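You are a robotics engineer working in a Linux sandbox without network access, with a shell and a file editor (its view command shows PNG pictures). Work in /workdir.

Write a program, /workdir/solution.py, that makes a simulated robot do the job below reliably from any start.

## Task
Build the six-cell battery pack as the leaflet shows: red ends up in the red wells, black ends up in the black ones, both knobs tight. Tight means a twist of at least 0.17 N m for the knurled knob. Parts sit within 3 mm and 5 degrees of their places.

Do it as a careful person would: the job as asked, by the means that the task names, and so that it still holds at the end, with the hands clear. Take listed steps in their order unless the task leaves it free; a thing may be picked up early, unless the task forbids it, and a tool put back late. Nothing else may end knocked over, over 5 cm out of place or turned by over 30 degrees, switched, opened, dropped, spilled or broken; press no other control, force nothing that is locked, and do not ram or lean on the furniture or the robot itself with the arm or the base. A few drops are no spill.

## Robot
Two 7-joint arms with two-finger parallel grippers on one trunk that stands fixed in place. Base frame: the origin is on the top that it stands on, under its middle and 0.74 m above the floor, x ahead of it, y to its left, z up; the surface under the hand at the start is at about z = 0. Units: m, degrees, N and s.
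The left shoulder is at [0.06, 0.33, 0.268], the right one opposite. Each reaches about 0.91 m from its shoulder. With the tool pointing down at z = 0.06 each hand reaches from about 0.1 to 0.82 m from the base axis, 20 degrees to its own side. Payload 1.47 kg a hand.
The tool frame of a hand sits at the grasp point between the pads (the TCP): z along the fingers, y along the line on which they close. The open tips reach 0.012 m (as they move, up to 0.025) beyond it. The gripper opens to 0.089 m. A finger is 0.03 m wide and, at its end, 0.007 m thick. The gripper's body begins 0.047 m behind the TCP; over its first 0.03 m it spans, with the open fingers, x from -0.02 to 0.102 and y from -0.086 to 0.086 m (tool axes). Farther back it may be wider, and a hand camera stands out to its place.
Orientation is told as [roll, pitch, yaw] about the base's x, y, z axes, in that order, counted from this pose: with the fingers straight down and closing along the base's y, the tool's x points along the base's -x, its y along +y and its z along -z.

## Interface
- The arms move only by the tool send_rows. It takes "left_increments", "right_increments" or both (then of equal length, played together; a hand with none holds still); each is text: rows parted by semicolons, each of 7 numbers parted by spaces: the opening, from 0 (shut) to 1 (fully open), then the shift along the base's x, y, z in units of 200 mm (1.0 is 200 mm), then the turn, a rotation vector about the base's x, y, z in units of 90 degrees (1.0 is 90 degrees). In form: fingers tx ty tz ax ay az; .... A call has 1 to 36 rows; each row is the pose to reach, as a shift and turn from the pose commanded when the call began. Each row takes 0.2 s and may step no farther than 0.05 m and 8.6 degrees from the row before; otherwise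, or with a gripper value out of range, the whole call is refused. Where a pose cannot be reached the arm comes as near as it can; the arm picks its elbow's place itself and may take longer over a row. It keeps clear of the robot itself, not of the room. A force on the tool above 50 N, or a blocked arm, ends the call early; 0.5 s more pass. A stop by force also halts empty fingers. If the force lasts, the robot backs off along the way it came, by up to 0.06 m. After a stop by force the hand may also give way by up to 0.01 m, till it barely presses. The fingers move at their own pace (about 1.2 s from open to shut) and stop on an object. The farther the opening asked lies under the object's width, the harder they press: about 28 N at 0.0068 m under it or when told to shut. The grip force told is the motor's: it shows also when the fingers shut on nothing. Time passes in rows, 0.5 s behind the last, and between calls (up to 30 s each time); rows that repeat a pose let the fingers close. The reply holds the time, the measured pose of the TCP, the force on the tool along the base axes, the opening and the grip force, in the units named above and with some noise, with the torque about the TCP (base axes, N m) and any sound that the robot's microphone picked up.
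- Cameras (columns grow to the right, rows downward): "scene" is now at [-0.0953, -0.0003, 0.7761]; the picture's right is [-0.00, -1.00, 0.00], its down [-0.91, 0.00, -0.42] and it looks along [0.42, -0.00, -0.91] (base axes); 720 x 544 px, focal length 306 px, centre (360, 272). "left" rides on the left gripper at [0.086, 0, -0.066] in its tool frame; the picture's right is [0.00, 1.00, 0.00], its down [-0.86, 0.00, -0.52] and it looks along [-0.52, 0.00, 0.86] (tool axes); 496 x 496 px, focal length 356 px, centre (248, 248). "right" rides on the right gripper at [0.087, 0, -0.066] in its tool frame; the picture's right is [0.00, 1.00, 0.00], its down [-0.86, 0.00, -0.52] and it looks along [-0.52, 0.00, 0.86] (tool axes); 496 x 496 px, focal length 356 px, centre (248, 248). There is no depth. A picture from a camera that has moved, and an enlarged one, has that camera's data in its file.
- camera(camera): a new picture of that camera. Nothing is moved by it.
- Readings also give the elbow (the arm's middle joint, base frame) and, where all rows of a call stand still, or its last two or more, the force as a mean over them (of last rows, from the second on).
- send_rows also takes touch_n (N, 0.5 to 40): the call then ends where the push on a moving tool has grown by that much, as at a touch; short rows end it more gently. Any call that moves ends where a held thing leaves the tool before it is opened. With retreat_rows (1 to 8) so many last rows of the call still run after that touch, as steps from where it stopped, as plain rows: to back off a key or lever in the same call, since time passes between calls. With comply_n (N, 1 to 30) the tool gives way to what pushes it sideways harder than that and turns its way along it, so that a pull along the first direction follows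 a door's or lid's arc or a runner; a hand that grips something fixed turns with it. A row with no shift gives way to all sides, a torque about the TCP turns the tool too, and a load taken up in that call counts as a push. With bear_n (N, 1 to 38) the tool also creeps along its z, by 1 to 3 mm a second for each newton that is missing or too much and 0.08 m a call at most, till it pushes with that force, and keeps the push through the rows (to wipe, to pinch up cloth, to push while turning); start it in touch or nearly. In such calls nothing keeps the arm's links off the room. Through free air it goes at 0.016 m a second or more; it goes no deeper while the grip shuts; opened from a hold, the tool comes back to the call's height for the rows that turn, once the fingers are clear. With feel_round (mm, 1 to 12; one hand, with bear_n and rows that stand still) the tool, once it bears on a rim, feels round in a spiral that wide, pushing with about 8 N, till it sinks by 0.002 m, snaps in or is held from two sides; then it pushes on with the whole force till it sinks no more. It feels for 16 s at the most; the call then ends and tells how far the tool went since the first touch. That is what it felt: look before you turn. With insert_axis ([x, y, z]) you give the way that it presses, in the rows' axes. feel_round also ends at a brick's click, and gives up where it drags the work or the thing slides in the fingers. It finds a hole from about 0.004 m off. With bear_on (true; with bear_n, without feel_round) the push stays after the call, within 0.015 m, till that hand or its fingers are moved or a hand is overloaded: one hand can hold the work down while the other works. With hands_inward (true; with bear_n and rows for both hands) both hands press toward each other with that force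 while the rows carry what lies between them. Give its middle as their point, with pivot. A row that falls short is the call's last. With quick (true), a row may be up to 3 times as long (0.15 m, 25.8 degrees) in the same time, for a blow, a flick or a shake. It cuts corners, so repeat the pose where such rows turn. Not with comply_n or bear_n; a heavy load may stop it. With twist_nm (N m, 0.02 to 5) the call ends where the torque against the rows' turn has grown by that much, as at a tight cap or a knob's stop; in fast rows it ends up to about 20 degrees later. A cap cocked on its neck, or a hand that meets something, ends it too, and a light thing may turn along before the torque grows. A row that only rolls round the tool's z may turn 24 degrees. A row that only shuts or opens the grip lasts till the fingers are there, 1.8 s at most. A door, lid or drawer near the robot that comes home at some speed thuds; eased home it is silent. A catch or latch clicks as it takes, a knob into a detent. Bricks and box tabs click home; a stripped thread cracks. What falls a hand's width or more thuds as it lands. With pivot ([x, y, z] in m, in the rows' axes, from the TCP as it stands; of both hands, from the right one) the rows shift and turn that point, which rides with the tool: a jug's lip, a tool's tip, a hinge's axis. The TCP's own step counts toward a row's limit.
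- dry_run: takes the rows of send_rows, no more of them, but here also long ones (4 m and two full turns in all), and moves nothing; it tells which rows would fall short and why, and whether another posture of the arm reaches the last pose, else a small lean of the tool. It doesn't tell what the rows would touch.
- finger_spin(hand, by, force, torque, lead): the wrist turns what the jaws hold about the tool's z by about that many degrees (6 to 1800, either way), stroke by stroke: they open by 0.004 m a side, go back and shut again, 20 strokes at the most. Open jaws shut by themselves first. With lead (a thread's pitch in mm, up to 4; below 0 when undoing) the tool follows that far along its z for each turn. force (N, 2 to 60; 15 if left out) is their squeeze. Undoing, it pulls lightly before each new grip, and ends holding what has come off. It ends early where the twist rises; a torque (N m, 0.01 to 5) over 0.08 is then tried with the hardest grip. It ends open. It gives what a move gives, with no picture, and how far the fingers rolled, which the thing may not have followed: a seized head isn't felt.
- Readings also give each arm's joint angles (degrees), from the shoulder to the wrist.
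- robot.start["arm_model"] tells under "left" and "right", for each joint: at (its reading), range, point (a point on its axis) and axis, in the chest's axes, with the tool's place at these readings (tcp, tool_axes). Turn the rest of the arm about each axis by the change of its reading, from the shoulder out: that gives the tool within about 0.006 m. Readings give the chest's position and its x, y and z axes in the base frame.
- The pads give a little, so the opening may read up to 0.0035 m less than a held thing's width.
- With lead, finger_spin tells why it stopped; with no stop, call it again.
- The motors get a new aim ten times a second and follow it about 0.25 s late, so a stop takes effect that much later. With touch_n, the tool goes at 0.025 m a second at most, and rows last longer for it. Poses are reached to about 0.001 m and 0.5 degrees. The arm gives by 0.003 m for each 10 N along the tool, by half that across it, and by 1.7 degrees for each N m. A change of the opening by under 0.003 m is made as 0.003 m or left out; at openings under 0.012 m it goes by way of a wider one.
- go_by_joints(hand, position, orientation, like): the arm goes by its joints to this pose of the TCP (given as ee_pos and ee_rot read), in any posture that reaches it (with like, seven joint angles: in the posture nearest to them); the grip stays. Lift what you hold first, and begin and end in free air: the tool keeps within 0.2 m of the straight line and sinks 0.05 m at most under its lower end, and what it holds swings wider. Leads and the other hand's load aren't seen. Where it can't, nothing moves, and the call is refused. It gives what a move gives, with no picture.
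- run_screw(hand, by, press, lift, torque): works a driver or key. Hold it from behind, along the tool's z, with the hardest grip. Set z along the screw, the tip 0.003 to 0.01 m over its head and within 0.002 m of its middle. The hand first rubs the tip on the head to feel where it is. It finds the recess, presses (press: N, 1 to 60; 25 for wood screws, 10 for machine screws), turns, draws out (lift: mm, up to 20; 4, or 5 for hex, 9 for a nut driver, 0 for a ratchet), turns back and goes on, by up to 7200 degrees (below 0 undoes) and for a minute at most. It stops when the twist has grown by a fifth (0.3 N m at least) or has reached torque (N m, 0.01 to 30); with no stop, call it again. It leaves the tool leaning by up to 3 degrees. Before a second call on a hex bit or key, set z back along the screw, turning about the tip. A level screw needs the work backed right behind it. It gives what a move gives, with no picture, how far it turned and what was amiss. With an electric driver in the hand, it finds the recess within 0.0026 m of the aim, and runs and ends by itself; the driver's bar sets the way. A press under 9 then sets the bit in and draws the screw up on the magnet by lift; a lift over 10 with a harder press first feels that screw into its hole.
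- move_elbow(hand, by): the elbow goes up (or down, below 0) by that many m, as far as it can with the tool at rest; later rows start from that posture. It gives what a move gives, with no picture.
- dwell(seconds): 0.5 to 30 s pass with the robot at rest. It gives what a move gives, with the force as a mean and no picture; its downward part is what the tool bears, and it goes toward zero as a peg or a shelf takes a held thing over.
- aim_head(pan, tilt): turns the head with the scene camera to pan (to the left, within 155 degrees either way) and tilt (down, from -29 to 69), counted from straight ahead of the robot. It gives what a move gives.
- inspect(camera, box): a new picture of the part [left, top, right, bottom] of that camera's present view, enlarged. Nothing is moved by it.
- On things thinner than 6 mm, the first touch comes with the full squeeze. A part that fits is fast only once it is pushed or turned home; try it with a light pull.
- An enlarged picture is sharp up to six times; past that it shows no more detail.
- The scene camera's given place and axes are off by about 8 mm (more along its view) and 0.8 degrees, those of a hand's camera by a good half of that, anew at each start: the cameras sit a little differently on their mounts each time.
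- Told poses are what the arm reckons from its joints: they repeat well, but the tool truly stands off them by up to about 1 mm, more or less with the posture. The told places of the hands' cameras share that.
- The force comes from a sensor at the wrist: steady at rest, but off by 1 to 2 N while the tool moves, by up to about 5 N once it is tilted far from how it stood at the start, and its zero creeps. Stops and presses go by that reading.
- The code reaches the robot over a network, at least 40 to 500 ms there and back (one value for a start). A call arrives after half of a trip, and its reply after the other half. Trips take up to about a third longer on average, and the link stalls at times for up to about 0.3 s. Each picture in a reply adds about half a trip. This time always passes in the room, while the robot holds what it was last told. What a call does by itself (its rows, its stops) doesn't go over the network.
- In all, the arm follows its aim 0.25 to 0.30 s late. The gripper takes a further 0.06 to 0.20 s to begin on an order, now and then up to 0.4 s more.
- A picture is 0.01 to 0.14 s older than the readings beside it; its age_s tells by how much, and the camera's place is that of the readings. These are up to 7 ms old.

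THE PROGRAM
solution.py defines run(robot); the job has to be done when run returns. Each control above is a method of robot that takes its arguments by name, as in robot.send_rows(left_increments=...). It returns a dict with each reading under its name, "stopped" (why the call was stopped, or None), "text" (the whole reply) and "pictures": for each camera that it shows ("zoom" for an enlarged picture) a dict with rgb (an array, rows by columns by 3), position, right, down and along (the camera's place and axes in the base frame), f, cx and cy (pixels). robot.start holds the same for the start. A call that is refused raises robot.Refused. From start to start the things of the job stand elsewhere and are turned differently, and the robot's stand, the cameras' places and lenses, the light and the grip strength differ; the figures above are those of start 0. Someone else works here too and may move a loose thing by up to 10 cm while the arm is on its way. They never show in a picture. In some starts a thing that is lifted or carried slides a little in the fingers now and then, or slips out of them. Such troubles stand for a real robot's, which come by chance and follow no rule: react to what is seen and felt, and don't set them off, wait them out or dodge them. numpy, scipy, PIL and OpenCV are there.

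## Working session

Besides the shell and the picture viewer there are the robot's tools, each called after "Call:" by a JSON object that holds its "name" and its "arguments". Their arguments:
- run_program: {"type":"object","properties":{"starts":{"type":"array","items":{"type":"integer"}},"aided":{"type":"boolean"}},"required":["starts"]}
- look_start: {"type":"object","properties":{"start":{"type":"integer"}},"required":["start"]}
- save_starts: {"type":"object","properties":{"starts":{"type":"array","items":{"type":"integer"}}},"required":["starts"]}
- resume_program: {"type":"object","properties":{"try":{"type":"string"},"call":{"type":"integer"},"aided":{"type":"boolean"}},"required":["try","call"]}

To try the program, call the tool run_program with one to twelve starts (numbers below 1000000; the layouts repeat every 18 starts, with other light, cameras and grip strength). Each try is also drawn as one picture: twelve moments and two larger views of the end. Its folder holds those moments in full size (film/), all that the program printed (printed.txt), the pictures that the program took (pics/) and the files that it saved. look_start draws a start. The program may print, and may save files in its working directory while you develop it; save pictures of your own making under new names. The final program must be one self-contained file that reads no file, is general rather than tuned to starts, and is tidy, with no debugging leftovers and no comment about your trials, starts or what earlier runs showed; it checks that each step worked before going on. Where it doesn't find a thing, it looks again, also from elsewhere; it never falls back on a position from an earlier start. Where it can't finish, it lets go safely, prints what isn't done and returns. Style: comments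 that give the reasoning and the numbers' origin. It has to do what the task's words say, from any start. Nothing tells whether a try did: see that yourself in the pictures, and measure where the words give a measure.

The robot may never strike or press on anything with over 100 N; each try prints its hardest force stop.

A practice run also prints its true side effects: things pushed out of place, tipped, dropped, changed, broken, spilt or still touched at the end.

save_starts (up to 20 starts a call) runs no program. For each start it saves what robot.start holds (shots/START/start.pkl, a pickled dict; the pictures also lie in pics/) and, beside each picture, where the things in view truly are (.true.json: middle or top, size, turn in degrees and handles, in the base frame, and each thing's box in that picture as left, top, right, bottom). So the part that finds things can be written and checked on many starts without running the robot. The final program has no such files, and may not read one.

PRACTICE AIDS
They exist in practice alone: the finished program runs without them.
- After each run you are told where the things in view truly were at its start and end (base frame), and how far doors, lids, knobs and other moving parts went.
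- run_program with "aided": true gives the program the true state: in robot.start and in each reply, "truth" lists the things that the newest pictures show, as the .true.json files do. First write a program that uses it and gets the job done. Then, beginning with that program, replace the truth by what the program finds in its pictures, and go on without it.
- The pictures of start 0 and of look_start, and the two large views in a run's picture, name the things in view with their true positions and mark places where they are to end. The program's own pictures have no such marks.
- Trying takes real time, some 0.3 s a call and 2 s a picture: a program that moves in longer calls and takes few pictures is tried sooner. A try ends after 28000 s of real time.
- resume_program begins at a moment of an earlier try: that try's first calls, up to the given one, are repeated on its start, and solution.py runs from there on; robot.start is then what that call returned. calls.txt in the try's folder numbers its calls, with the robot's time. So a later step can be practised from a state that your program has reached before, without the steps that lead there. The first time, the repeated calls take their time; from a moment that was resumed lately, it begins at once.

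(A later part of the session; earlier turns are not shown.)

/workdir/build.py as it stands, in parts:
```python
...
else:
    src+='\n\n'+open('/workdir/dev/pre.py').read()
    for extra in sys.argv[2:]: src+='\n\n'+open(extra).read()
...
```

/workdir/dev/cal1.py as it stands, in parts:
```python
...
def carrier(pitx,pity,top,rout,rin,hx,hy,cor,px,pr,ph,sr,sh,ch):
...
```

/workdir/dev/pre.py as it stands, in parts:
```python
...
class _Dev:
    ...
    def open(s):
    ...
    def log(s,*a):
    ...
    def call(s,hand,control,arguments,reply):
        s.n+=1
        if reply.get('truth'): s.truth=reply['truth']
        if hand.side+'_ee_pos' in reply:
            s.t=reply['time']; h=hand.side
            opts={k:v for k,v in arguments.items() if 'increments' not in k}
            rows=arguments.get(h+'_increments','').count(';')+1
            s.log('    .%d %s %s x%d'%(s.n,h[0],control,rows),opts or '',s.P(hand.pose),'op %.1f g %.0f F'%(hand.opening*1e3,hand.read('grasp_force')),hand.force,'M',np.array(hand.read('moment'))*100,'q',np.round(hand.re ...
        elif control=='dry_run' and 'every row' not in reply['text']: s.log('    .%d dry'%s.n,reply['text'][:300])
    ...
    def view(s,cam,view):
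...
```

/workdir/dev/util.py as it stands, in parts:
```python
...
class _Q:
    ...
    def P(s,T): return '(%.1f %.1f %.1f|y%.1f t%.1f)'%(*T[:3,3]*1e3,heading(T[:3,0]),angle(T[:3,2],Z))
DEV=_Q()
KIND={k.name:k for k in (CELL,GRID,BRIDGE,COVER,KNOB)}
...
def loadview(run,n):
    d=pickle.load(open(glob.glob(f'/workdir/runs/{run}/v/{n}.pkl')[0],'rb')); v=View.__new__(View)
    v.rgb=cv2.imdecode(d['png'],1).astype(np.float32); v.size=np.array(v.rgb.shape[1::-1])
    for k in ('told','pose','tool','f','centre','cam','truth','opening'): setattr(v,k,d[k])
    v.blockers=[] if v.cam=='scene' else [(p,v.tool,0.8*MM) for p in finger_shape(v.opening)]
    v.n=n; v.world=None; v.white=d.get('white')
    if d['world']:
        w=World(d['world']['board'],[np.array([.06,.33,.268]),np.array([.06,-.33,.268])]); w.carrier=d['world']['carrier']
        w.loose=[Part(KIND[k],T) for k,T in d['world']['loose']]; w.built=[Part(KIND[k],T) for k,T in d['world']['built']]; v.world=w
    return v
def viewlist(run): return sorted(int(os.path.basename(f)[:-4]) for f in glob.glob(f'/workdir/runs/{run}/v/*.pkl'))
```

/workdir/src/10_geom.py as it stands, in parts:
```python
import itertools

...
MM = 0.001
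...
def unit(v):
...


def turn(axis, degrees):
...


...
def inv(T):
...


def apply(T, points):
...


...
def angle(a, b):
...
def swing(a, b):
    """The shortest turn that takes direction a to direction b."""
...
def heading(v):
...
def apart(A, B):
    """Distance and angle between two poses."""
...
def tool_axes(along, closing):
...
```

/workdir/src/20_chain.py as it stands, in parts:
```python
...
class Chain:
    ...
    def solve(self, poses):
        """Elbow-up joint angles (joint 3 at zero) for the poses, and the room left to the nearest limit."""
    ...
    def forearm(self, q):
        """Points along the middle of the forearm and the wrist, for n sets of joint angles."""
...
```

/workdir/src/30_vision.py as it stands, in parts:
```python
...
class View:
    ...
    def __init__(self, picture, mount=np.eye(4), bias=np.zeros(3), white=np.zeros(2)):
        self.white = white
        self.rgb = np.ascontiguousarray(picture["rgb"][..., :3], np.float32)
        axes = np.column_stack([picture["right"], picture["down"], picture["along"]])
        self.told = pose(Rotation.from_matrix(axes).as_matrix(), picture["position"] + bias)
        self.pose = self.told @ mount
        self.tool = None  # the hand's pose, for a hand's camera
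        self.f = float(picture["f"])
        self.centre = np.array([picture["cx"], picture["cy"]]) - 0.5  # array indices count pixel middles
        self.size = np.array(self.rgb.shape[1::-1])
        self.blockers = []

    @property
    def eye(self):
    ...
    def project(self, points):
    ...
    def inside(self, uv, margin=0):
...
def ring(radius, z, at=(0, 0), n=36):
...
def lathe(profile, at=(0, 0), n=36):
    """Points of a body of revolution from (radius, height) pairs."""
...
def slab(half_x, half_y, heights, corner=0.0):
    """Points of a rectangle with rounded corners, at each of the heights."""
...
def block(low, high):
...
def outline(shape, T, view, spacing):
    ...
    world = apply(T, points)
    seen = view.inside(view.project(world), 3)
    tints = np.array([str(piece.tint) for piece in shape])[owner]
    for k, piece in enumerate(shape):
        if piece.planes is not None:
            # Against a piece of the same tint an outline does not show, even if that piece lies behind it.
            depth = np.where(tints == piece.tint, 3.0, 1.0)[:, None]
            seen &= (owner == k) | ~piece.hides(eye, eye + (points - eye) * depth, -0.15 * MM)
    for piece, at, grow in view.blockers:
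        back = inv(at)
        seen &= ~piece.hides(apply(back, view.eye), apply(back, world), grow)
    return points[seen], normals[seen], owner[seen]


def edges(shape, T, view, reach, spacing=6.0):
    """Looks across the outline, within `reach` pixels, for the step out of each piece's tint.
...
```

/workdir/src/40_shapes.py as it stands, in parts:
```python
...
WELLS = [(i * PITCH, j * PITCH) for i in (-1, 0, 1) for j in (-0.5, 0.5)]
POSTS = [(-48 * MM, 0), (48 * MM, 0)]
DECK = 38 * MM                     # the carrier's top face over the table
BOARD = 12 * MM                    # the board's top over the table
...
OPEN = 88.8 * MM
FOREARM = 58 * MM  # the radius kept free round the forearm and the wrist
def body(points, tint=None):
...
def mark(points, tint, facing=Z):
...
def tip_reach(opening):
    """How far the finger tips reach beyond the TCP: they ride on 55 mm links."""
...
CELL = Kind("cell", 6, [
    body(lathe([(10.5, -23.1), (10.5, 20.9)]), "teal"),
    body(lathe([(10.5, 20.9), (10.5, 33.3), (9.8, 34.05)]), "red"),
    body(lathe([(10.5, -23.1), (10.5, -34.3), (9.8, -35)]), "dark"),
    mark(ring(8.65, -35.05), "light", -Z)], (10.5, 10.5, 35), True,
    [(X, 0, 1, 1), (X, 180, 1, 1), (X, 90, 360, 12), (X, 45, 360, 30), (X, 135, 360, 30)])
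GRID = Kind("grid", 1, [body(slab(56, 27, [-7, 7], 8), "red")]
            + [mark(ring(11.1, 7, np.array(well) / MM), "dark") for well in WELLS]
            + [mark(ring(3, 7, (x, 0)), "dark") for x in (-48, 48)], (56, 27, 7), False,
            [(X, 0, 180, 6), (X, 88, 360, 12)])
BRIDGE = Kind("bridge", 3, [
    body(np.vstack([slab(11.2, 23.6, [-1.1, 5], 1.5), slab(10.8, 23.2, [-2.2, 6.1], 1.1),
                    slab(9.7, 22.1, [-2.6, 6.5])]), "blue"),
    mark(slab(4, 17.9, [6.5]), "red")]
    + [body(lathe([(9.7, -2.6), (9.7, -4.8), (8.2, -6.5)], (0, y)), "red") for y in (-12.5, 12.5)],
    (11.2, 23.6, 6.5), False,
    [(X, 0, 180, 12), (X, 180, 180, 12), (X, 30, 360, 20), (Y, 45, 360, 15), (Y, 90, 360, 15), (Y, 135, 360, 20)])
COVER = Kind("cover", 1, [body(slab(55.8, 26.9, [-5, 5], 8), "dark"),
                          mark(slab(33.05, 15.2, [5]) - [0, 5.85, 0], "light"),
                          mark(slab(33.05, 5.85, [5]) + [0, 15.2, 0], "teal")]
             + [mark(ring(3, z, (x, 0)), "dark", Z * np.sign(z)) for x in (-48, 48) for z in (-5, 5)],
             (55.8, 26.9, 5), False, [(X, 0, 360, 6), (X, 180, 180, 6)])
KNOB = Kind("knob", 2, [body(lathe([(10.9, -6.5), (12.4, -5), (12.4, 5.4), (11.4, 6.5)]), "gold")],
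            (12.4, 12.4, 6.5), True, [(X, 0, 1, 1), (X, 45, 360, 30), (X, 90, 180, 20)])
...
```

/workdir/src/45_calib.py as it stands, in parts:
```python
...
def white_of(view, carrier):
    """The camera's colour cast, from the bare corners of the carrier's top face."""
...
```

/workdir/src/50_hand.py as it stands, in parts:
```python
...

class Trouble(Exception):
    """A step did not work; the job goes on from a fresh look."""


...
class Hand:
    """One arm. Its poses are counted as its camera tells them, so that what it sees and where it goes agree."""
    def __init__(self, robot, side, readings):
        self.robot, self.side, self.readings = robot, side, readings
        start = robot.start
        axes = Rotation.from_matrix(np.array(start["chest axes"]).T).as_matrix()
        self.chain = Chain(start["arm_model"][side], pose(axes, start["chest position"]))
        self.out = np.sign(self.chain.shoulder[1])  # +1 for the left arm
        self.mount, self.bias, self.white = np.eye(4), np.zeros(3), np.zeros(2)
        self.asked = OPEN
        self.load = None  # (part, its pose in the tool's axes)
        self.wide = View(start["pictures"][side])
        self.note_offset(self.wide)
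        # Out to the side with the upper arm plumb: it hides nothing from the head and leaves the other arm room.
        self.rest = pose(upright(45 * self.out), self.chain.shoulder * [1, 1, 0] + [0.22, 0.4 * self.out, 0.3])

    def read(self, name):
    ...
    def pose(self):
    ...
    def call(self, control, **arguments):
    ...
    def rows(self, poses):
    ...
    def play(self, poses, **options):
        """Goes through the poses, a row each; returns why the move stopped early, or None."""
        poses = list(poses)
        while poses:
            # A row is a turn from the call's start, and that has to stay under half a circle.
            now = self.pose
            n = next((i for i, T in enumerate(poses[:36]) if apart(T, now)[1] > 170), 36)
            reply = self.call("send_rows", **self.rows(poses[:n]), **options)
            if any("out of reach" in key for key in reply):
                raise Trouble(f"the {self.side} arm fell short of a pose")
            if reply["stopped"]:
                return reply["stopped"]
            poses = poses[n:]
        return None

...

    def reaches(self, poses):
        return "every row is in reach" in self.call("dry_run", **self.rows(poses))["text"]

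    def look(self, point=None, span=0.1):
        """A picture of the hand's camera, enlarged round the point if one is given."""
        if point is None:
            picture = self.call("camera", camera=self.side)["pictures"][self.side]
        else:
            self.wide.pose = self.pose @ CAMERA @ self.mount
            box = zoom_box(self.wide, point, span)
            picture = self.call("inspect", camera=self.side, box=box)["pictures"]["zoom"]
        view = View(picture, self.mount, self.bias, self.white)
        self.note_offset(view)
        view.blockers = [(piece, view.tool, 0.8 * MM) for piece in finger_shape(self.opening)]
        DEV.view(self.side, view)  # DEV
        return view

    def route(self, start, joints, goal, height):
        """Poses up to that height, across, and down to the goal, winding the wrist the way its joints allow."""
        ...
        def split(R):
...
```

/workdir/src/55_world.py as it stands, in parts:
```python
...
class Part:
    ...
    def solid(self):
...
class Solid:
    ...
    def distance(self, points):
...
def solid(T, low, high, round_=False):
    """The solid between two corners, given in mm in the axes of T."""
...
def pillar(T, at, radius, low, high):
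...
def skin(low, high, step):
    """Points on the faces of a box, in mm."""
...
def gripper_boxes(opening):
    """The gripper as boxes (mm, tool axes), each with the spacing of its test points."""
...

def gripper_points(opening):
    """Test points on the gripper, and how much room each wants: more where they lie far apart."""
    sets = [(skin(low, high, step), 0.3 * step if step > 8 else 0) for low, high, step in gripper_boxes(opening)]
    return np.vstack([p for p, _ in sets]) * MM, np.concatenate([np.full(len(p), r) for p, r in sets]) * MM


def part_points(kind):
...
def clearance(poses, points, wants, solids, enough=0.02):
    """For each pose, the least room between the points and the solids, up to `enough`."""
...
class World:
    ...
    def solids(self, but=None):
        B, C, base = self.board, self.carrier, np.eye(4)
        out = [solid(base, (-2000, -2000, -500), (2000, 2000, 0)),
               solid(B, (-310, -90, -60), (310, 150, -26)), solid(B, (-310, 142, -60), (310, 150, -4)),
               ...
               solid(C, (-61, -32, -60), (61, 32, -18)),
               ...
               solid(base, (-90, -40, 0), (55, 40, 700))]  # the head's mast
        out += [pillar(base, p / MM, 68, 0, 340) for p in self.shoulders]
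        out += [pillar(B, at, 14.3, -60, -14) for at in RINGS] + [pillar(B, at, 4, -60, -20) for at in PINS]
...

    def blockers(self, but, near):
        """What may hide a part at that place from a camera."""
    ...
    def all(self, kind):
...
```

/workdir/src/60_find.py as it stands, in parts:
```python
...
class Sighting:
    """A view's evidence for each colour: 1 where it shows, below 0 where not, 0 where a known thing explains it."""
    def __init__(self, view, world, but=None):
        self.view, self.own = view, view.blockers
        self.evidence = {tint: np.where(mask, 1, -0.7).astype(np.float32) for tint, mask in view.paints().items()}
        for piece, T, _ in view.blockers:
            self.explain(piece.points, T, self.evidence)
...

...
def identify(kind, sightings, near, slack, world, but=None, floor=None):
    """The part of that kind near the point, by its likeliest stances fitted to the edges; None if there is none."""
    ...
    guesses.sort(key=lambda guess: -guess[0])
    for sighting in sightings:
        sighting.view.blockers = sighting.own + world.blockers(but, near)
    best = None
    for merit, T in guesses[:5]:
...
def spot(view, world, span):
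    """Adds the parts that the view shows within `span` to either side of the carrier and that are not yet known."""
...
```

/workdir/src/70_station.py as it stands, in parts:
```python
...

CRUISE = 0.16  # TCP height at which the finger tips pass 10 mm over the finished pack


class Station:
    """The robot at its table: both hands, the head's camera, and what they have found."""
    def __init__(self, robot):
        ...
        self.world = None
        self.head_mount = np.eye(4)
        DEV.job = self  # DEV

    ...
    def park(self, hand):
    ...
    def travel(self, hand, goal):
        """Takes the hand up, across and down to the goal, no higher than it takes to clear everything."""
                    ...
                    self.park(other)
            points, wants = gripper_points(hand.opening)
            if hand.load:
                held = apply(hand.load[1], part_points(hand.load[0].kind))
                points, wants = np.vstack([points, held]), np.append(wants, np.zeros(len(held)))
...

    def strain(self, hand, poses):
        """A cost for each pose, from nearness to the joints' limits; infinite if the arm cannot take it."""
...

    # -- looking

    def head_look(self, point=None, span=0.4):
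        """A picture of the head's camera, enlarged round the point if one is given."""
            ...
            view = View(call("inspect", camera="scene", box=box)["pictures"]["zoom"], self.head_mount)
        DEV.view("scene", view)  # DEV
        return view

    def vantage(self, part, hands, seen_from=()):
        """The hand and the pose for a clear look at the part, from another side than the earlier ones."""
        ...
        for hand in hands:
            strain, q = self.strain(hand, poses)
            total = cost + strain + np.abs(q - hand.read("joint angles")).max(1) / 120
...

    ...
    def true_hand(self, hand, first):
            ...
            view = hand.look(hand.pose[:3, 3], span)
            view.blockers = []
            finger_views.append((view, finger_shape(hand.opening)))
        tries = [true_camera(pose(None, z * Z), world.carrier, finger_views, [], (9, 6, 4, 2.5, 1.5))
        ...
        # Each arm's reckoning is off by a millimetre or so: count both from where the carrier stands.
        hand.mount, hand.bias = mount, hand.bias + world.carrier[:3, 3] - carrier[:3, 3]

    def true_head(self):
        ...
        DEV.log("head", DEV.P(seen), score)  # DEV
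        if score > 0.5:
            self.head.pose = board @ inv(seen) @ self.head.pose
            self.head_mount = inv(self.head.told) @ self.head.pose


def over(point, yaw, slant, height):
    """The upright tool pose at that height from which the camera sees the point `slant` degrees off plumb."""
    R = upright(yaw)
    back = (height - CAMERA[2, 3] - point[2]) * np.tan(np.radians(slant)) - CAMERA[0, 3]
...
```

View /tmp/v.png

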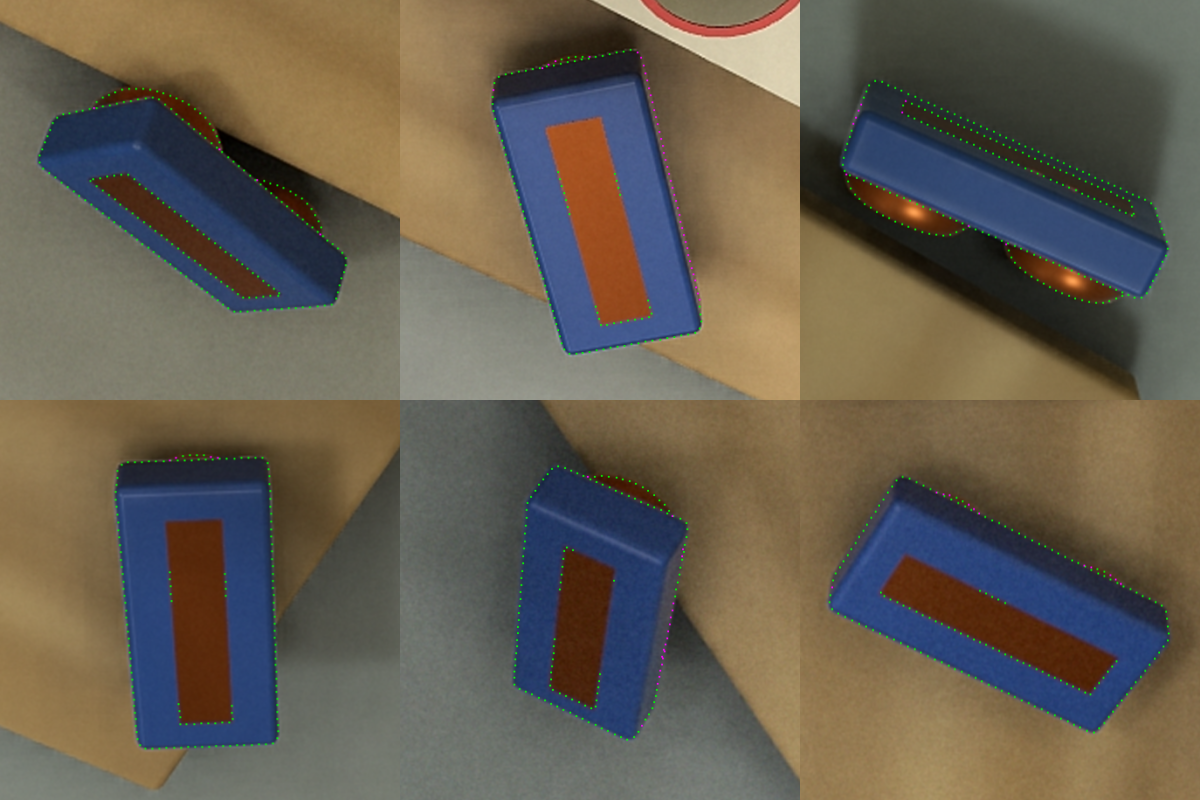

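```bash
cd /workdir && export OMP_NUM_THREADS=1 && python3 - <<'E'
p='/workdir/src/40_shapes.py'; s=open(p).read()
s=s.replace('''slab(11.2, 23.6, [-1.1, 5], 1.5), slab(10.8, 23.2, [-2.2, 6.1], 1.1),
                    slab(9.7, 22.1, [-2.6, 6.5])]), "blue"),''','''slab(10.9, 23.3, [-1.2, 5.1], 1.4), slab(10.5, 22.9, [-2.2, 6.1], 1),
                    slab(9.5, 21.9, [-2.6, 6.5])]), "blue"),''').replace("(11.2, 23.6, 6.5), False,","(11, 23.5, 6.5), False,")
s=s.replace('mark(slab(33.05, 15.2, [5]) - [0, 5.85, 0], "light")','mark(slab(33, 14.75, [5]) - [0, 6.25, 0], "light")')
s=s.replace('mark(slab(33.05, 5.85, [5]) + [0, 15.2, 0], "teal")','mark(slab(33.2, 6.4, [5]) + [0, 14.8, 0], "teal")')
s=s.replace('''    mark(ring(8.65, -35.05), "light", -Z)]''','''    body(lathe([(4.5, 34), (4.5, 35)], n=12)), mark(ring(8.65, -35.05), "light", -Z)]''')
open(p,'w').write(s)

p='/workdir/src/55_world.py'; s=open(p).read()
s=s.replace("import_placeholder","")
s=s.replace('''def gripper_points(opening):
    """Test points on the gripper, and how much room each wants: more where they lie far apart."""
    sets = [(skin(low, high, step), 0.3 * step if step > 8 else 0) for low, high, step in gripper_boxes(opening)]
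''','''def gripper_points(*openings):
    """Test points on the gripper at these openings, and how much room each wants: more where they lie far apart."""
    boxes = {box for opening in openings for box in gripper_boxes(opening)}
    sets = [(skin(low, high, step), 0.3 * step if step > 8 else 0) for low, high, step in sorted(boxes)]
''')
s=s.replace("out += [pillar(base, p / MM, 68, 0, 340) for p in self.shoulders]","out += [pillar(base, p / MM, 68, 0, 340) for p in self.shoulders]")
open(p,'w').write(s)

p='/workdir/src/50_hand.py'; s=open(p).read()
s=s.replace('''        self.load = None  # (part, its pose in the tool's axes)
''','''        self.load = None  # a Part whose pose is in the tool's axes
        self.missed = []  # poses that the arm turned out not to reach
''')
s=s.replace('''            if any("out of reach" in key for key in reply):
''','''            if any("out of reach" in key for key in reply):
                self.missed.append(poses[-1])
''')
s=s.replace('''    def reaches(self, poses):
        return "every row is in reach" in self.call("dry_run", **self.rows(poses))["text"]
''','''    def reaches(self, *stops):
        """Asks the robot whether the arm gets to these poses in turn, at cruising height between them."""
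        poses, joints = [self.pose], self.read("joint angles")
        for stop in stops:
            up, across, down = self.route(poses[-1], joints, stop, CRUISE)
            poses += up[-1:] + across[::-1][::4][::-1] + down[-1:]
            joints = self.chain.solve(stop)[0][0]
        return "every row is in reach" in self.call("dry_run", **self.rows(poses[1:37]))["text"]

    def strain(self, poses, world):
        """A cost for each pose, from nearness to the joints' limits and to things; infinite if it cannot be taken."""
        q, room = self.chain.solve(poses)
        arm = self.chain.forearm(q)
        other_arm = pillar(np.eye(4), self.chain.shoulder * [1, -1, 1] / MM, 90, 0, 700)
        gap = np.min([thing.distance(arm).min(1) for thing in world.solids() + [other_arm]], 0) - FOREARM
        # The arm chooses its own elbow, which shifts the last joint by some tens of degrees.
        room = np.minimum(room, (175 - np.abs(q[:, 6])) / 3)
        across = np.maximum(0, -self.out * poses[:, 1, 3])
        cost = 8 / np.maximum(room, 1) + 0.01 / (np.abs(gap) + 0.005) + 8 * across
        for T in self.missed:
            alike = np.einsum("nij,ij->n", poses[:, :3, :3], T[:3, :3]) > 1 + 2 * np.cos(np.radians(25))
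            cost[alike & (np.linalg.norm(poses[:, :2, 3] - T[:2, 3], axis=1) < 0.04)] += 10
        return np.where((room > 5) & (gap > 0), cost, np.inf), q
''')
s=s.replace('''class Trouble(''','''CRUISE = 0.16  # TCP height at which the finger tips pass 10 mm over the finished pack


class Trouble(''')
open(p,'w').write(s)

p='/workdir/src/70_station.py'; s=open(p).read()
s=s.replace('''CRUISE = 0.16  # TCP height at which the finger tips pass 10 mm over the finished pack


''','')
a=s.index('    def strain('); b=s.index('    # -- looking')
s=s[:a]+s[b:]
s=s.replace("strain, q = self.strain(hand, poses)","strain, q = hand.strain(poses, world)")
s=s.replace("held = apply(hand.load[1], part_points(hand.load[0].kind))","held = apply(hand.load.pose, part_points(hand.load.kind))")
s=s.replace("points, wants = gripper_points(hand.opening)","points, wants = gripper_points(hand.opening, max(hand.opening, hand.asked))")
s=s.replace("self.head_mount = np.eye(4)\n","self.head_mount, self.head_white = np.eye(4), np.zeros(2)\n")
s=s.replace('''        DEV.view("scene", view)  # DEV
''','''        view.white = self.head_white
        DEV.view("scene", view)  # DEV
''')
s=s.replace('''        hand.mount, hand.bias = mount, hand.bias + world.carrier[:3, 3] - carrier[:3, 3]
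''','''        hand.mount, hand.white = mount, white_of(carrier_views[1], carrier)
        hand.bias = hand.bias + world.carrier[:3, 3] - carrier[:3, 3]
        hand.offset[:3] += world.carrier[:3, 3] - carrier[:3, 3]
''')
s=s.replace('''        if score > 0.5:
            self.head.pose''','''        if score > 0.5:
            self.head_white = white_of(views[0], seen)
            self.head.pose''')
s=s.replace('''

def over(''','''
    def survey(self, span=0.44):
        """Finds the loose parts afresh with the head's camera, the arms out of its way."""
        for hand in self.hands:
            self.park(hand)
        world = self.world
        world.loose = []
        depth = world.board[0, 3] + 0.14  # from the robot to the leaflets
        for x in sorted(np.arange(-0.27, span, 0.27) if span < 0.5 else np.arange(-0.54, span, 0.27), key=abs):
            spot(self.head_look(np.append(depth / 2 + 0.03, apply(world.board, (x, 0, -0.02))[1:]), depth), world, span)
        DEV.log("survey", *[p.kind.name[:2] + DEV.P(p.pose) for p in world.loose])  # DEV

    def examine(self, part):
        """Measures a part from two sides with a hand's camera; looks over its neighbours too."""
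        world, hands, views = self.world, self.hands, []
        for _ in range(2):
            hand, goal = self.vantage(part, hands, [view.eye for view in views])
            hands, hand.asked = [hand], OPEN
            self.travel(hand, goal)
            views.append(hand.look(part.middle, max(0.15, part.kind.size + 0.06)))
        found = identify(part.kind, [Sighting(view, world, part) for view in views], part.middle, 0.018, world, part)
        if part in world.loose:
            world.loose.remove(part)
        if found is None:
            raise Trouble(f"the {part.kind.name} is not where it was seen")
        DEV.log("examined", part.kind.name, DEV.P(found.pose), "%.2f" % found.score, "was", DEV.P(part.pose))  # DEV
        world.loose.append(found)
        for other in world.loose[:-1]:
            if all(view.inside(view.project(other.middle), 40) for view in views):
                better = identify(other.kind, [Sighting(view, world, other) for view in views], other.middle, 0.012,
                                  world, other)
                other.pose = (better or other).pose
        return found


def over(''')
open(p,'w').write(s)

p='/workdir/src/60_find.py'; s=open(p).read()
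s=s.replace("self.view, self.own = view, view.blockers","self.view = view")
s=s.replace("for piece, T, _ in view.blockers:","for piece, T, _ in view.fingers:")
s=s.replace('''    for sighting in sightings:
        sighting.view.blockers = sighting.own + world.blockers(but, near)
''','''    for view in views:
        view.blockers = world.blockers(but, near)
''')
open(p,'w').write(s)
p='/workdir/src/30_vision.py'; s=open(p).read()
s=s.replace("        self.blockers = []\n","        self.fingers, self.blockers = [], []  # what may hide a thing: (piece, its pose, a margin) each\n")
s=s.replace("for piece, at, grow in view.blockers:","for piece, at, grow in view.fingers + view.blockers:")
open(p,'w').write(s)
p='/workdir/src/50_hand.py'; s=open(p).read()
s=s.replace("view.blockers = [(piece, view.tool","view.fingers = [(piece, view.tool")
open(p,'w').write(s)
p='/workdir/src/70_station.py'; s=open(p).read()
s=s.replace("            view.blockers = []\n","            view.fingers = []\n")
open(p,'w').write(s)
p='/workdir/dev/util.py'; s=open(p).read()
s=s.replace("v.blockers=[] if v.cam","v.blockers=[]; v.fingers=[] if v.cam")
open(p,'w').write(s)
p='/workdir/dev/pre.py'; s=open(p).read()
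s=s.replace("'q',np.round(hand.read('joint angles')).astype(int),","'q',np.round(hand.read('joint angles')).astype(int),'e%.2f'%hand.read('elbow')[2],")
open(p,'w').write(s)
E
cat > src/65_plan.py <<'E'
# ---------------------------------------------------------------- choosing grips

class Seat:
    """A part's place in the pack, in the carrier's axes."""

    def __init__(self, name, kind, xy, z, mouth, flip=False):
        self.name, self.kind = name, kind
        self.up = -1 if flip else 1  # which way the part's own z points when it is in
        self.pose = pose(turn(X, 180 * flip), (*xy, z * MM))
        self.mouth = mouth * MM      # how far above its seat the part first meets the pack
        yaws = range(0, 360, 30) if kind.round else (0,) if kind is COVER else (0, 180)
        self.ways = np.array([pose(turn(Z, yaw) @ self.pose[:3, :3], self.pose[:3, 3]) for yaw in yaws])


class Grip:
    """A way to take a part: the tool's pose in the part's axes, and how it comes in."""

    def __init__(self, tool, width, square, cost):
        self.tool, self.width, self.cost = tool, width, cost
        self.square = square  # the fingers lie along the part's axis and come from its top
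        self.hand = self.opening = self.way_out = None
        self.target = None    # the part's pose where it is to be put


def grips(part, up):
    """All grips worth trying on the part as it lies, each with a cost for how poorly it holds."""
    kind, R = part.kind, part.pose[:3, :3]
    if kind.round:
        level = R.T @ np.cross(Z, R[:, 2]) if abs(R[2, 2]) < 0.999 else R.T @ X
        closings = [turn(Z, a) @ unit(level * [1, 1, 0]) for a in range(0, 360, 15)]
    else:
        closings = [s * axis for axis, half in zip(np.eye(3), kind.half) if half < 0.03 for s in (1, -1)]
    out = []
    for closing in closings:
        c = R @ closing
        if abs(c[2]) > 0.6:
            continue
        # Where the pads can touch: a line on a round part, else a face less its rounded edges.
        half = np.maximum((kind.half * Z if kind.round else kind.half * (1 - np.abs(closing))) - 0.7 * MM, 0)
        touch = np.stack(np.meshgrid(*[np.linspace(-h, h, 1 + int(h / (0.6 * MM if kind.round else 0.15 * h + 1e-9)))
                                       for h in half]), -1).reshape(-1, 3)
        if kind is BRIDGE:
            touch = touch[touch[:, 2] > -2.6 * MM]
        width = 2 * (kind.half[0] if kind.round else kind.half @ np.abs(closing))
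        steepest = tool_axes(closing, -R[2])[:, 1]
        alongs = [turn(closing, lean) @ steepest for lean in range(-70, 71, 10)]
        if abs(closing[2]) < 0.5:
            alongs = [a for a in alongs if angle(a, -up * Z) > 3] + [-up * Z]
        for along in alongs:
            lean = angle(R @ along, -Z)
            if lean > 71:
                continue
            axes = tool_axes(along, closing)
            x, _, z = (touch @ axes).T
            step = max(4 * MM, np.ptp(x) / 8)
            for u in step * np.arange(-int((np.ptp(x) / 2 + 8 * MM) / step), int((np.ptp(x) / 2 + 8 * MM) / step) + 1):
                under = np.abs(x - u) < 13 * MM
                for depth in np.array([5, 7, 9, 11, 14, 20]) * MM if under.any() else ():
                    tip = z[under].min() + depth
                    held = under & (z < tip - 1.3 * MM)
                    length = np.hypot(np.ptp(x[held]), np.ptp(z[held]))
                    if length > 4 * MM:
                        cost = 12 * MM / min(length, 25 * MM) + 5 * MM / depth + abs(u) / (0.5 * kind.size) + lean / 40
                        tool = pose(axes, axes @ (u, 0, tip - tip_reach(width)))
                        out.append(Grip(tool, width, along @ Z * up < -0.9999, cost + 2 * abs(c[2])))
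    return sorted(out, key=lambda grip: grip.cost)


def tightness(room, least):
    """A cost that grows as the room shrinks; infinite under the least room."""
    return np.where(room < least, np.inf, 4 * MM / np.clip(room, least, 12 * MM))


def takeable(candidates, part, hands, world):
    """Those of the grips that a hand can get to, with the costs of getting there added."""
    others, out = world.solids(part), []
    for width in {grip.width for grip in candidates}:
        group = [grip for grip in candidates if grip.width == width]
        tools = part.pose @ np.array([grip.tool for grip in group])
        # The fingers come down in their own plane, from where they clear the part by 10 mm.
        ups = unit(Z - tools[:, 2:3, 1] * tools[:, :3, 1])
        tips = block((-16 * MM, -width / 2, 0), (16 * MM, width / 2, tip_reach(width)))
        lowest = (np.einsum("nij,kj,ni->nk", tools[:, :3, :3], tips, ups) + (tools[:, :3, 3] * ups).sum(1)[:, None]).min(1)
        ways = ups * ((apply(part.pose, part.kind.points) @ ups.T).max(0) - lowest + 10 * MM)[:, None]
        cost, openings = np.full(len(group), np.inf), np.zeros(len(group))
        for gap, extra in ((6 * MM, 0), (3 * MM, 0.7)):
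            opening = width + 2 * gap
            room = clearance(tools, *gripper_points(opening, width - 2 * MM), others, 12 * MM)
            for share in (0, 0.4, 1, 2):
                free = np.flatnonzero(room > 1.2 * MM)
                on_way = tools[free]
                on_way[:, :3, 3] += share * ways[free]
                if share:
                    room[free] = np.minimum(room[free], clearance(on_way, *gripper_points(opening), others, 12 * MM))
                if share < 1:
                    room[free[clearance(on_way, *gripper_points(opening), [part.solid()], 2 * MM) < 1.5 * MM]] = 0
            better = tightness(room, 1.2 * MM) + extra < cost
            cost[better], openings[better] = tightness(room, 1.2 * MM)[better] + extra, opening
        free = np.flatnonzero(np.isfinite(cost))
        for hand in hands if len(free) else ():
            for k, strain in zip(free, hand.strain(tools[free], world)[0]):
                if np.isfinite(strain):
                    grip = copy.copy(group[k])
                    grip.hand, grip.opening, grip.way_out = hand, openings[k], ways[k]
                    grip.cost += cost[k] + strain
                    out.append(grip)
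    return sorted(out, key=lambda grip: grip.cost)


def release_height(kind, tools, width, world):
    """How far short of its seat each tool pose has to stop so that the opening fingers touch nothing, and its room."""
    points, wants = gripper_points(width - 2 * MM, width + LET_GO)
    short, room = np.zeros(len(tools)), np.zeros(len(tools))
    solids = [thing for thing in world.solids() if thing.distance(tools[0, :3, 3]) < 0.3]
    todo = np.arange(len(tools))
    # Only a cell is guided deep enough to be let slide the rest of the way.
    for height in np.arange(0, 16 if kind is CELL else 1, 1.5) * MM:
        raised = tools[todo]
        raised[:, 2, 3] += height
        short[todo], room[todo] = height, clearance(raised, points, wants, solids, 12 * MM)
        todo = todo[room[todo] < (2 if kind is CELL else 0) * MM]
        if not len(todo):
            break
    return short, room


def straight_in(part, seat, hands, world):
    """Grips with which the part can go from where it lies into its seat, the best first."""
    square = [grip for grip in grips(part, seat.up) if grip.square
              and (part.kind is not KNOB or np.linalg.norm(grip.tool[:2, 3]) < MM)]
    taken, out = takeable(square, part, hands, world), []
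    loose, world.loose = world.loose, [other for other in world.loose if other is not part]
    for hand in hands:
        for grip in [grip for grip in taken if grip.hand is hand][:24]:
            targets = world.carrier @ seat.ways
            tools = targets @ grip.tool
            short, room = release_height(part.kind, tools, grip.width, world)
            cost = tightness(room, 0.9 * MM) + short / (10 * MM) + hand.strain(tools, world)[0]
            # The camera sees most of the pack from one of its ends.
            cost += np.abs(tools[:, :3, 0] @ world.carrier[:3, 1]) * (part.kind is not BRIDGE)
            grip.cost, grip.target = grip.cost + cost.min(), targets[cost.argmin()]
            out.append(grip)
    world.loose = loose
    return sorted((grip for grip in out if np.isfinite(grip.cost)), key=lambda grip: grip.cost)


def rest_poses(kind, tool, top):
    """Ways to set down a part held with that tool pose: its own direction `top` up, or so nearly that it settles.

    Gives the cost and the part's turn for each. A flat part rights itself from 50 degrees or more, so 24 is safe.
    """
    on_face = abs(top[2]) > 0.9
    slack = (0,) if kind is CELL and on_face else (0, 12, 24) if on_face or kind is CELL else (0, 8)
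    points, wants = gripper_points(2 * kind.half[:2].min(), 2 * kind.half[:2].min() + 2 * LET_GO)
    out = []
    for off in slack:
        lean = angle(top, -tool[:3, 2])
        if lean - off < 71 and (off == 0 or lean > off):
            R = swing(turn(np.cross(top, -tool[:3, 2]) + 1e-9, off) @ top, Z)
            room = (apply(pose(R) @ tool, points)[:, 2] - wants).min() + kind.depth(R)
            out.append((float(tightness(room, 1.2 * MM)) + (lean - off) / 40 + off / 16, R))
    return [option for option in out if np.isfinite(option[0])]


def free_spot(kind, R, grip, world):
    """The best place and heading on the board at which to set the part down, turned by R; and its cost."""
    spots = apply(world.board, [(x, y, BOARD - DECK) for x in np.arange(-0.28, 0.29, 0.02)
                                for y in np.arange(-0.06, 0.125, 0.02)])
    solids = world.solids()
    edge = np.minimum(0.31 - np.abs(apply(inv(world.board), spots)[:, 0]), apply(inv(world.board), spots)[:, 1] + 0.09)
    # Room all round lets the part settle and be taken again from any side.
    around = np.min([thing.distance(spots + 0.006 * Z) for thing in solids[2:]] + [edge + 0.008], 0)
    around -= kind.half[0] if kind is CELL and abs(R[2, 2]) > 0.9 else kind.size / 2
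    best = np.argsort(-around)[:40]
    best = best[around[best] > (-0.02 if kind.size > 0.1 else 0.006)]
    if not len(best):
        return np.inf, None
    targets = np.array([pose(turn(Z, yaw) @ R, spots[k] + kind.depth(R) * Z) for k in best for yaw in range(0, 360, 30)])
    tools = targets @ grip.tool
    cost = np.repeat(0.025 / np.clip(around[best], 0.005, 0.04), 12) + grip.hand.strain(tools, world)[0]
    free = np.flatnonzero(np.isfinite(cost))
    # Things may stand a few millimetres off where the head's camera saw them.
    room = np.minimum(clearance(tools[free], *gripper_points(grip.width, grip.width + 2 * LET_GO), solids[2:]),
                      clearance(targets[free], part_points(kind), 0, solids[2:]))
    cost[free] += 3 * tightness(room / 2, 3 * MM)
    return cost.min(), targets[cost.argmin()]


def by_way_of_board(part, seat, hands, world):
    """Yields grips with which the part can be set down on the board nearer to the way it goes in."""
    kind, top = part.kind, seat.up * Z
    now = part.pose[2, :3]  # the part's own direction that points up

    def sideways(grip):
        if kind.round:
            return unit(-grip.tool[:3, 2] * [1, 1, 0] + 1e-9)
        axis = Y if kind.size > 0.1 else X
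        return -axis * np.sign(grip.tool[:3, 2] @ axis + 1e-9)

    # Right way up if a grip allows it; else onto its side; else just to a place with more room.
    tops = [lambda grip: top, sideways] + [lambda grip: -top] * bool(now @ top < -0.5)
    candidates = grips(part, seat.up)
    loose = world.loose
    for top_of in tops:
        options = []
        for grip in candidates:
            if abs(top_of(grip) @ grip.tool[:3, 1]) < 0.5 and angle(top_of(grip), -grip.tool[:3, 2]) < 95:
                options += [(grip.cost + cost, grip, R) for cost, R in rest_poses(kind, grip.tool, top_of(grip))]
        options.sort(key=lambda option: option[0])
        for first in range(0, min(len(options), 3000), 300):
            batch = []
            for cost, grip, R in options[first:first + 300]:
                batch.append(copy.copy(grip))
                batch[-1].cost, batch[-1].target = cost, R
            world.loose = [other for other in loose if other is not part]
            plans, tried = [], []
            for grip in takeable(batch, part, hands, world):
                # Grips that differ only in depth would find the same places.
                axes = grip.target @ grip.tool[:3, :3]
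                if len(tried) < 8 and not any(hand is grip.hand and np.abs(axes[2] - row).max() < 0.1
                                              for hand, row in tried):
                    tried.append((grip.hand, axes[2]))
                    cost, grip.target = free_spot(kind, grip.target, grip, world)
                    grip.cost += cost
                    plans.append(grip)
            world.loose = loose
            yield from sorted((grip for grip in plans if np.isfinite(grip.cost)), key=lambda grip: grip.cost)
E
sed -i 's/^import itertools/import copy\nimport itertools/' src/10_geom.py
sed -i 's/^FOREARM = .*/&\nLET_GO = 5 * MM    # opening by this much more than a part'"'"'s width frees it/' src/40_shapes.py
cat > dev/plan.py <<'E'
from util import *
class R:
    Refused=Exception
def setup(r):
    V=[loadview(r,n) for n in viewlist(r)]; w=V[-1].world; w.loose=[]
    W={cam:white_of([v for v in V if v.cam==cam][-1 if cam=='scene' else 1],w.carrier) for cam in('scene','left','right')}
    for v in V: v.white=W[v.cam]
    for v in [v for v in V if v.cam=='scene'][-2:]: spot(v,w,0.44)
    L=[l.split() for l in open(f'runs/{r}/log.txt') if 'LOOK' in l]
    for a,b in zip(L,L[1:]):
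        if a[3:]!=b[3:]: continue
        c=np.array(a[4:7],float); kind=KIND[a[3]]; vs=[[v for v in V if v.n==int(x[2])][0] for x in(a,b)]
        old=min(w.all(kind),key=lambda p:np.linalg.norm(p.middle-c)); old=old if np.linalg.norm(old.middle-c)<0.02 else None
        p=identify(kind,[Sighting(v,w,old) for v in vs],c,0.02,w,old)
        if old: w.loose.remove(old)
        w.loose.append(p); p.exact=True
    rb=R(); rb.start=pickle.load(open('shots/%d/start.pkl'%(int(r.split('start')[1])%18),'rb'))
    return w,[Hand(rb,s,dict(rb.start)) for s in('left','right')]
def desc(g,p):
    T=p.pose@g.tool; Q=g.target@g.tool
    ln=lambda T:'%+d/%+d'%(np.degrees(np.arcsin(T[2,0])),np.degrees(np.arcsin(T[2,1])))
    return '%s c%.1f w%d gap%d lean%s yaw%d -> (%d %d t%d) lean%s yaw%d'%(g.hand.side[0],g.cost,g.width/MM,(g.opening-g.width)/2/MM+.5,ln(T),heading(T[:3,0]),*g.target[:2,3]/MM,angle(g.target[:3,2],Z),ln(Q),heading(Q[:3,0]))
if __name__=='__main__':
  S={CELL:Seat('c',CELL,WELLS[0],14,21),GRID:Seat('g',GRID,(0,0),44,39),BRIDGE:Seat('b',BRIDGE,(0,0),55.5,2),COVER:Seat('v',COVER,(0,0),67,14),KNOB:Seat('k',KNOB,POSTS[0],78.5,4)}
  for r in sys.argv[1:]:
    w,hands=setup(r); print(r)
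    for kind in (CELL,GRID,BRIDGE,COVER,KNOB):
        for p in w.all(kind):
            if not hasattr(p,'exact'): continue
            seat=Seat('c',CELL,WELLS[1],14,21,True) if kind is CELL and p.tilt>170 else S[kind]
            t=time.process_time(); g=straight_in(p,seat,hands,w); tag='direct'
            if not g: g=list(itertools.islice(by_way_of_board(p,seat,hands,w),1)); tag='STAGE'
            if tag=='STAGE' or 5<p.tilt<170 or len(sys.argv)<3: print('  ',kind.name,DEV.P(p.pose),tag,desc(g[0],p) if g else 'NONE','%.1fs'%(time.process_time()-t))
        w.loose=[p for p in w.loose if p.kind is not kind]
E
python3 dev/plan.py 008_start3; python3 dev/plan.py 008_start{1,2,4,7,9,10,12,13,15}
```

```text
008_start3
   cell (137.2 232.4 10.9|y-93.9 t90.2) STAGE r c9.2 w21 gap6 lean-10/+0 yaw-3 -> (309 -240 t89) lean-10/+0 yaw26 27.7s
   cell (355.0 200.1 47.4|y0.1 t180.0) direct l c2.9 w21 gap6 lean+0/+0 yaw-29 -> (282 44 t180) lean+0/+0 yaw-90 5.4s
   cell (355.6 -35.3 47.2|y0.0 t0.0) direct r c2.9 w21 gap6 lean+0/+0 yaw90 -> (257 44 t0) lean+0/+0 yaw90 5.5s
   bridge (178.7 -25.8 15.3|y-97.9 t30.2) STAGE r c7.2 w22 gap6 lean+0/+8 yaw172 -> (349 -79 t11) lean+17/+0 yaw89 8.2s
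   cover (249.7 -130.2 25.4|y-90.0 t0.0) direct l c3.9 w53 gap6 lean+0/+0 yaw-90 -> (269 19 t0) lean+0/+0 yaw-89 0.7s
   knob (289.7 118.9 18.4|y3.5 t0.0) direct l c5.2 w24 gap6 lean+0/+0 yaw-90 -> (269 67 t0) lean+0/+0 yaw-93 1.0s
   knob (211.8 22.8 18.9|y6.0 t0.0) direct l c4.9 w24 gap6 lean+0/+0 yaw0 -> (269 67 t0) lean+0/+0 yaw-95 1.1s
008_start1
   cell (333.1 264.6 16.4|y-175.5 t100.6) STAGE l c11.7 w21 gap6 lean-40/+0 yaw93 -> (420 200 t0) lean+60/+0 yaw-85 8.2s
   bridge (220.0 -218.9 12.4|y152.9 t34.0) STAGE l c11.0 w22 gap6 lean+0/-31 yaw-117 -> (400 -39 t11) lean+1/+0 yaw-119 8.6s
008_start2
   bridge (170.9 -123.5 13.6|y135.9 t30.9) STAGE r c10.5 w22 gap6 lean-9/+23 yaw41 -> (349 -129 t11) lean-18/+0 yaw60 7.6s
   bridge (307.0 -343.8 15.4|y17.5 t29.6) direct r c5.5 w22 gap6 lean-28/+6 yaw-75 -> (269 -29 t0) lean+0/+0 yaw0 0.6s
008_start4
   bridge (334.4 -302.0 11.4|y-99.1 t54.9) STAGE r c7.9 w47 gap6 lean-29/+0 yaw-99 -> (399 -80 t11) lean+12/+0 yaw0 4.6s
008_start7
   grid (380.1 -181.7 19.4|y95.4 t0.0) STAGE NONE 4.7s
   bridge (165.2 -159.4 10.6|y174.2 t55.2) STAGE l c11.3 w47 gap6 lean+0/+0 yaw-5 -> (350 -129 t24) lean-31/+0 yaw-89 3.9s
008_start9
   knob (221.5 -43.8 13.5|y-91.4 t44.4) STAGE r c9.5 w24 gap6 lean+9/+0 yaw-1 -> (359 -120 t11) lean-22/+0 yaw59 14.2s
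008_start10
   bridge (256.1 -16.4 17.8|y132.6 t6.1) direct l c4.2 w22 gap6 lean+0/+6 yaw-137 -> (320 20 t0) lean+0/+0 yaw0 0.9s
   bridge (213.3 -212.7 11.3|y-2.5 t96.2) STAGE l c15.3 w47 gap6 lean-9/+0 yaw177 -> (400 -119 t24) lean+62/+0 yaw60 2.0s
   knob (223.3 229.7 13.6|y-90.1 t46.8) STAGE r c11.4 w24 gap6 lean+0/+0 yaw0 -> (340 -159 t11) lean-34/+0 yaw60 12.7s
008_start12
   cell (193.8 106.6 10.1|y-93.4 t90.2) STAGE l c11.5 w21 gap6 lean+40/+0 yaw-3 -> (259 249 t0) lean-50/+0 yaw33 9.4s
   bridge (264.0 -355.9 11.5|y-86.9 t90.0) STAGE r c10.0 w47 gap6 lean-29/+0 yaw-83 -> (398 -131 t24) lean+35/+0 yaw60 2.7s
008_start13
   knob (303.6 289.2 13.2|y178.4 t46.5) STAGE l c10.4 w24 gap6 lean-29/+0 yaw88 -> (400 -128 t11) lean+4/+0 yaw-60 13.1s
008_start15
   bridge (432.4 -347.6 13.7|y-124.1 t34.9) direct r c7.1 w22 gap6 lean+15/+30 yaw155 -> (319 -29 t0) lean+0/+0 yaw0 0.4s
   knob (392.6 297.4 12.0|y175.6 t89.3) STAGE l c12.2 w24 gap6 lean-9/+0 yaw85 -> (399 -128 t24) lean+55/+0 yaw58 6.7s
```

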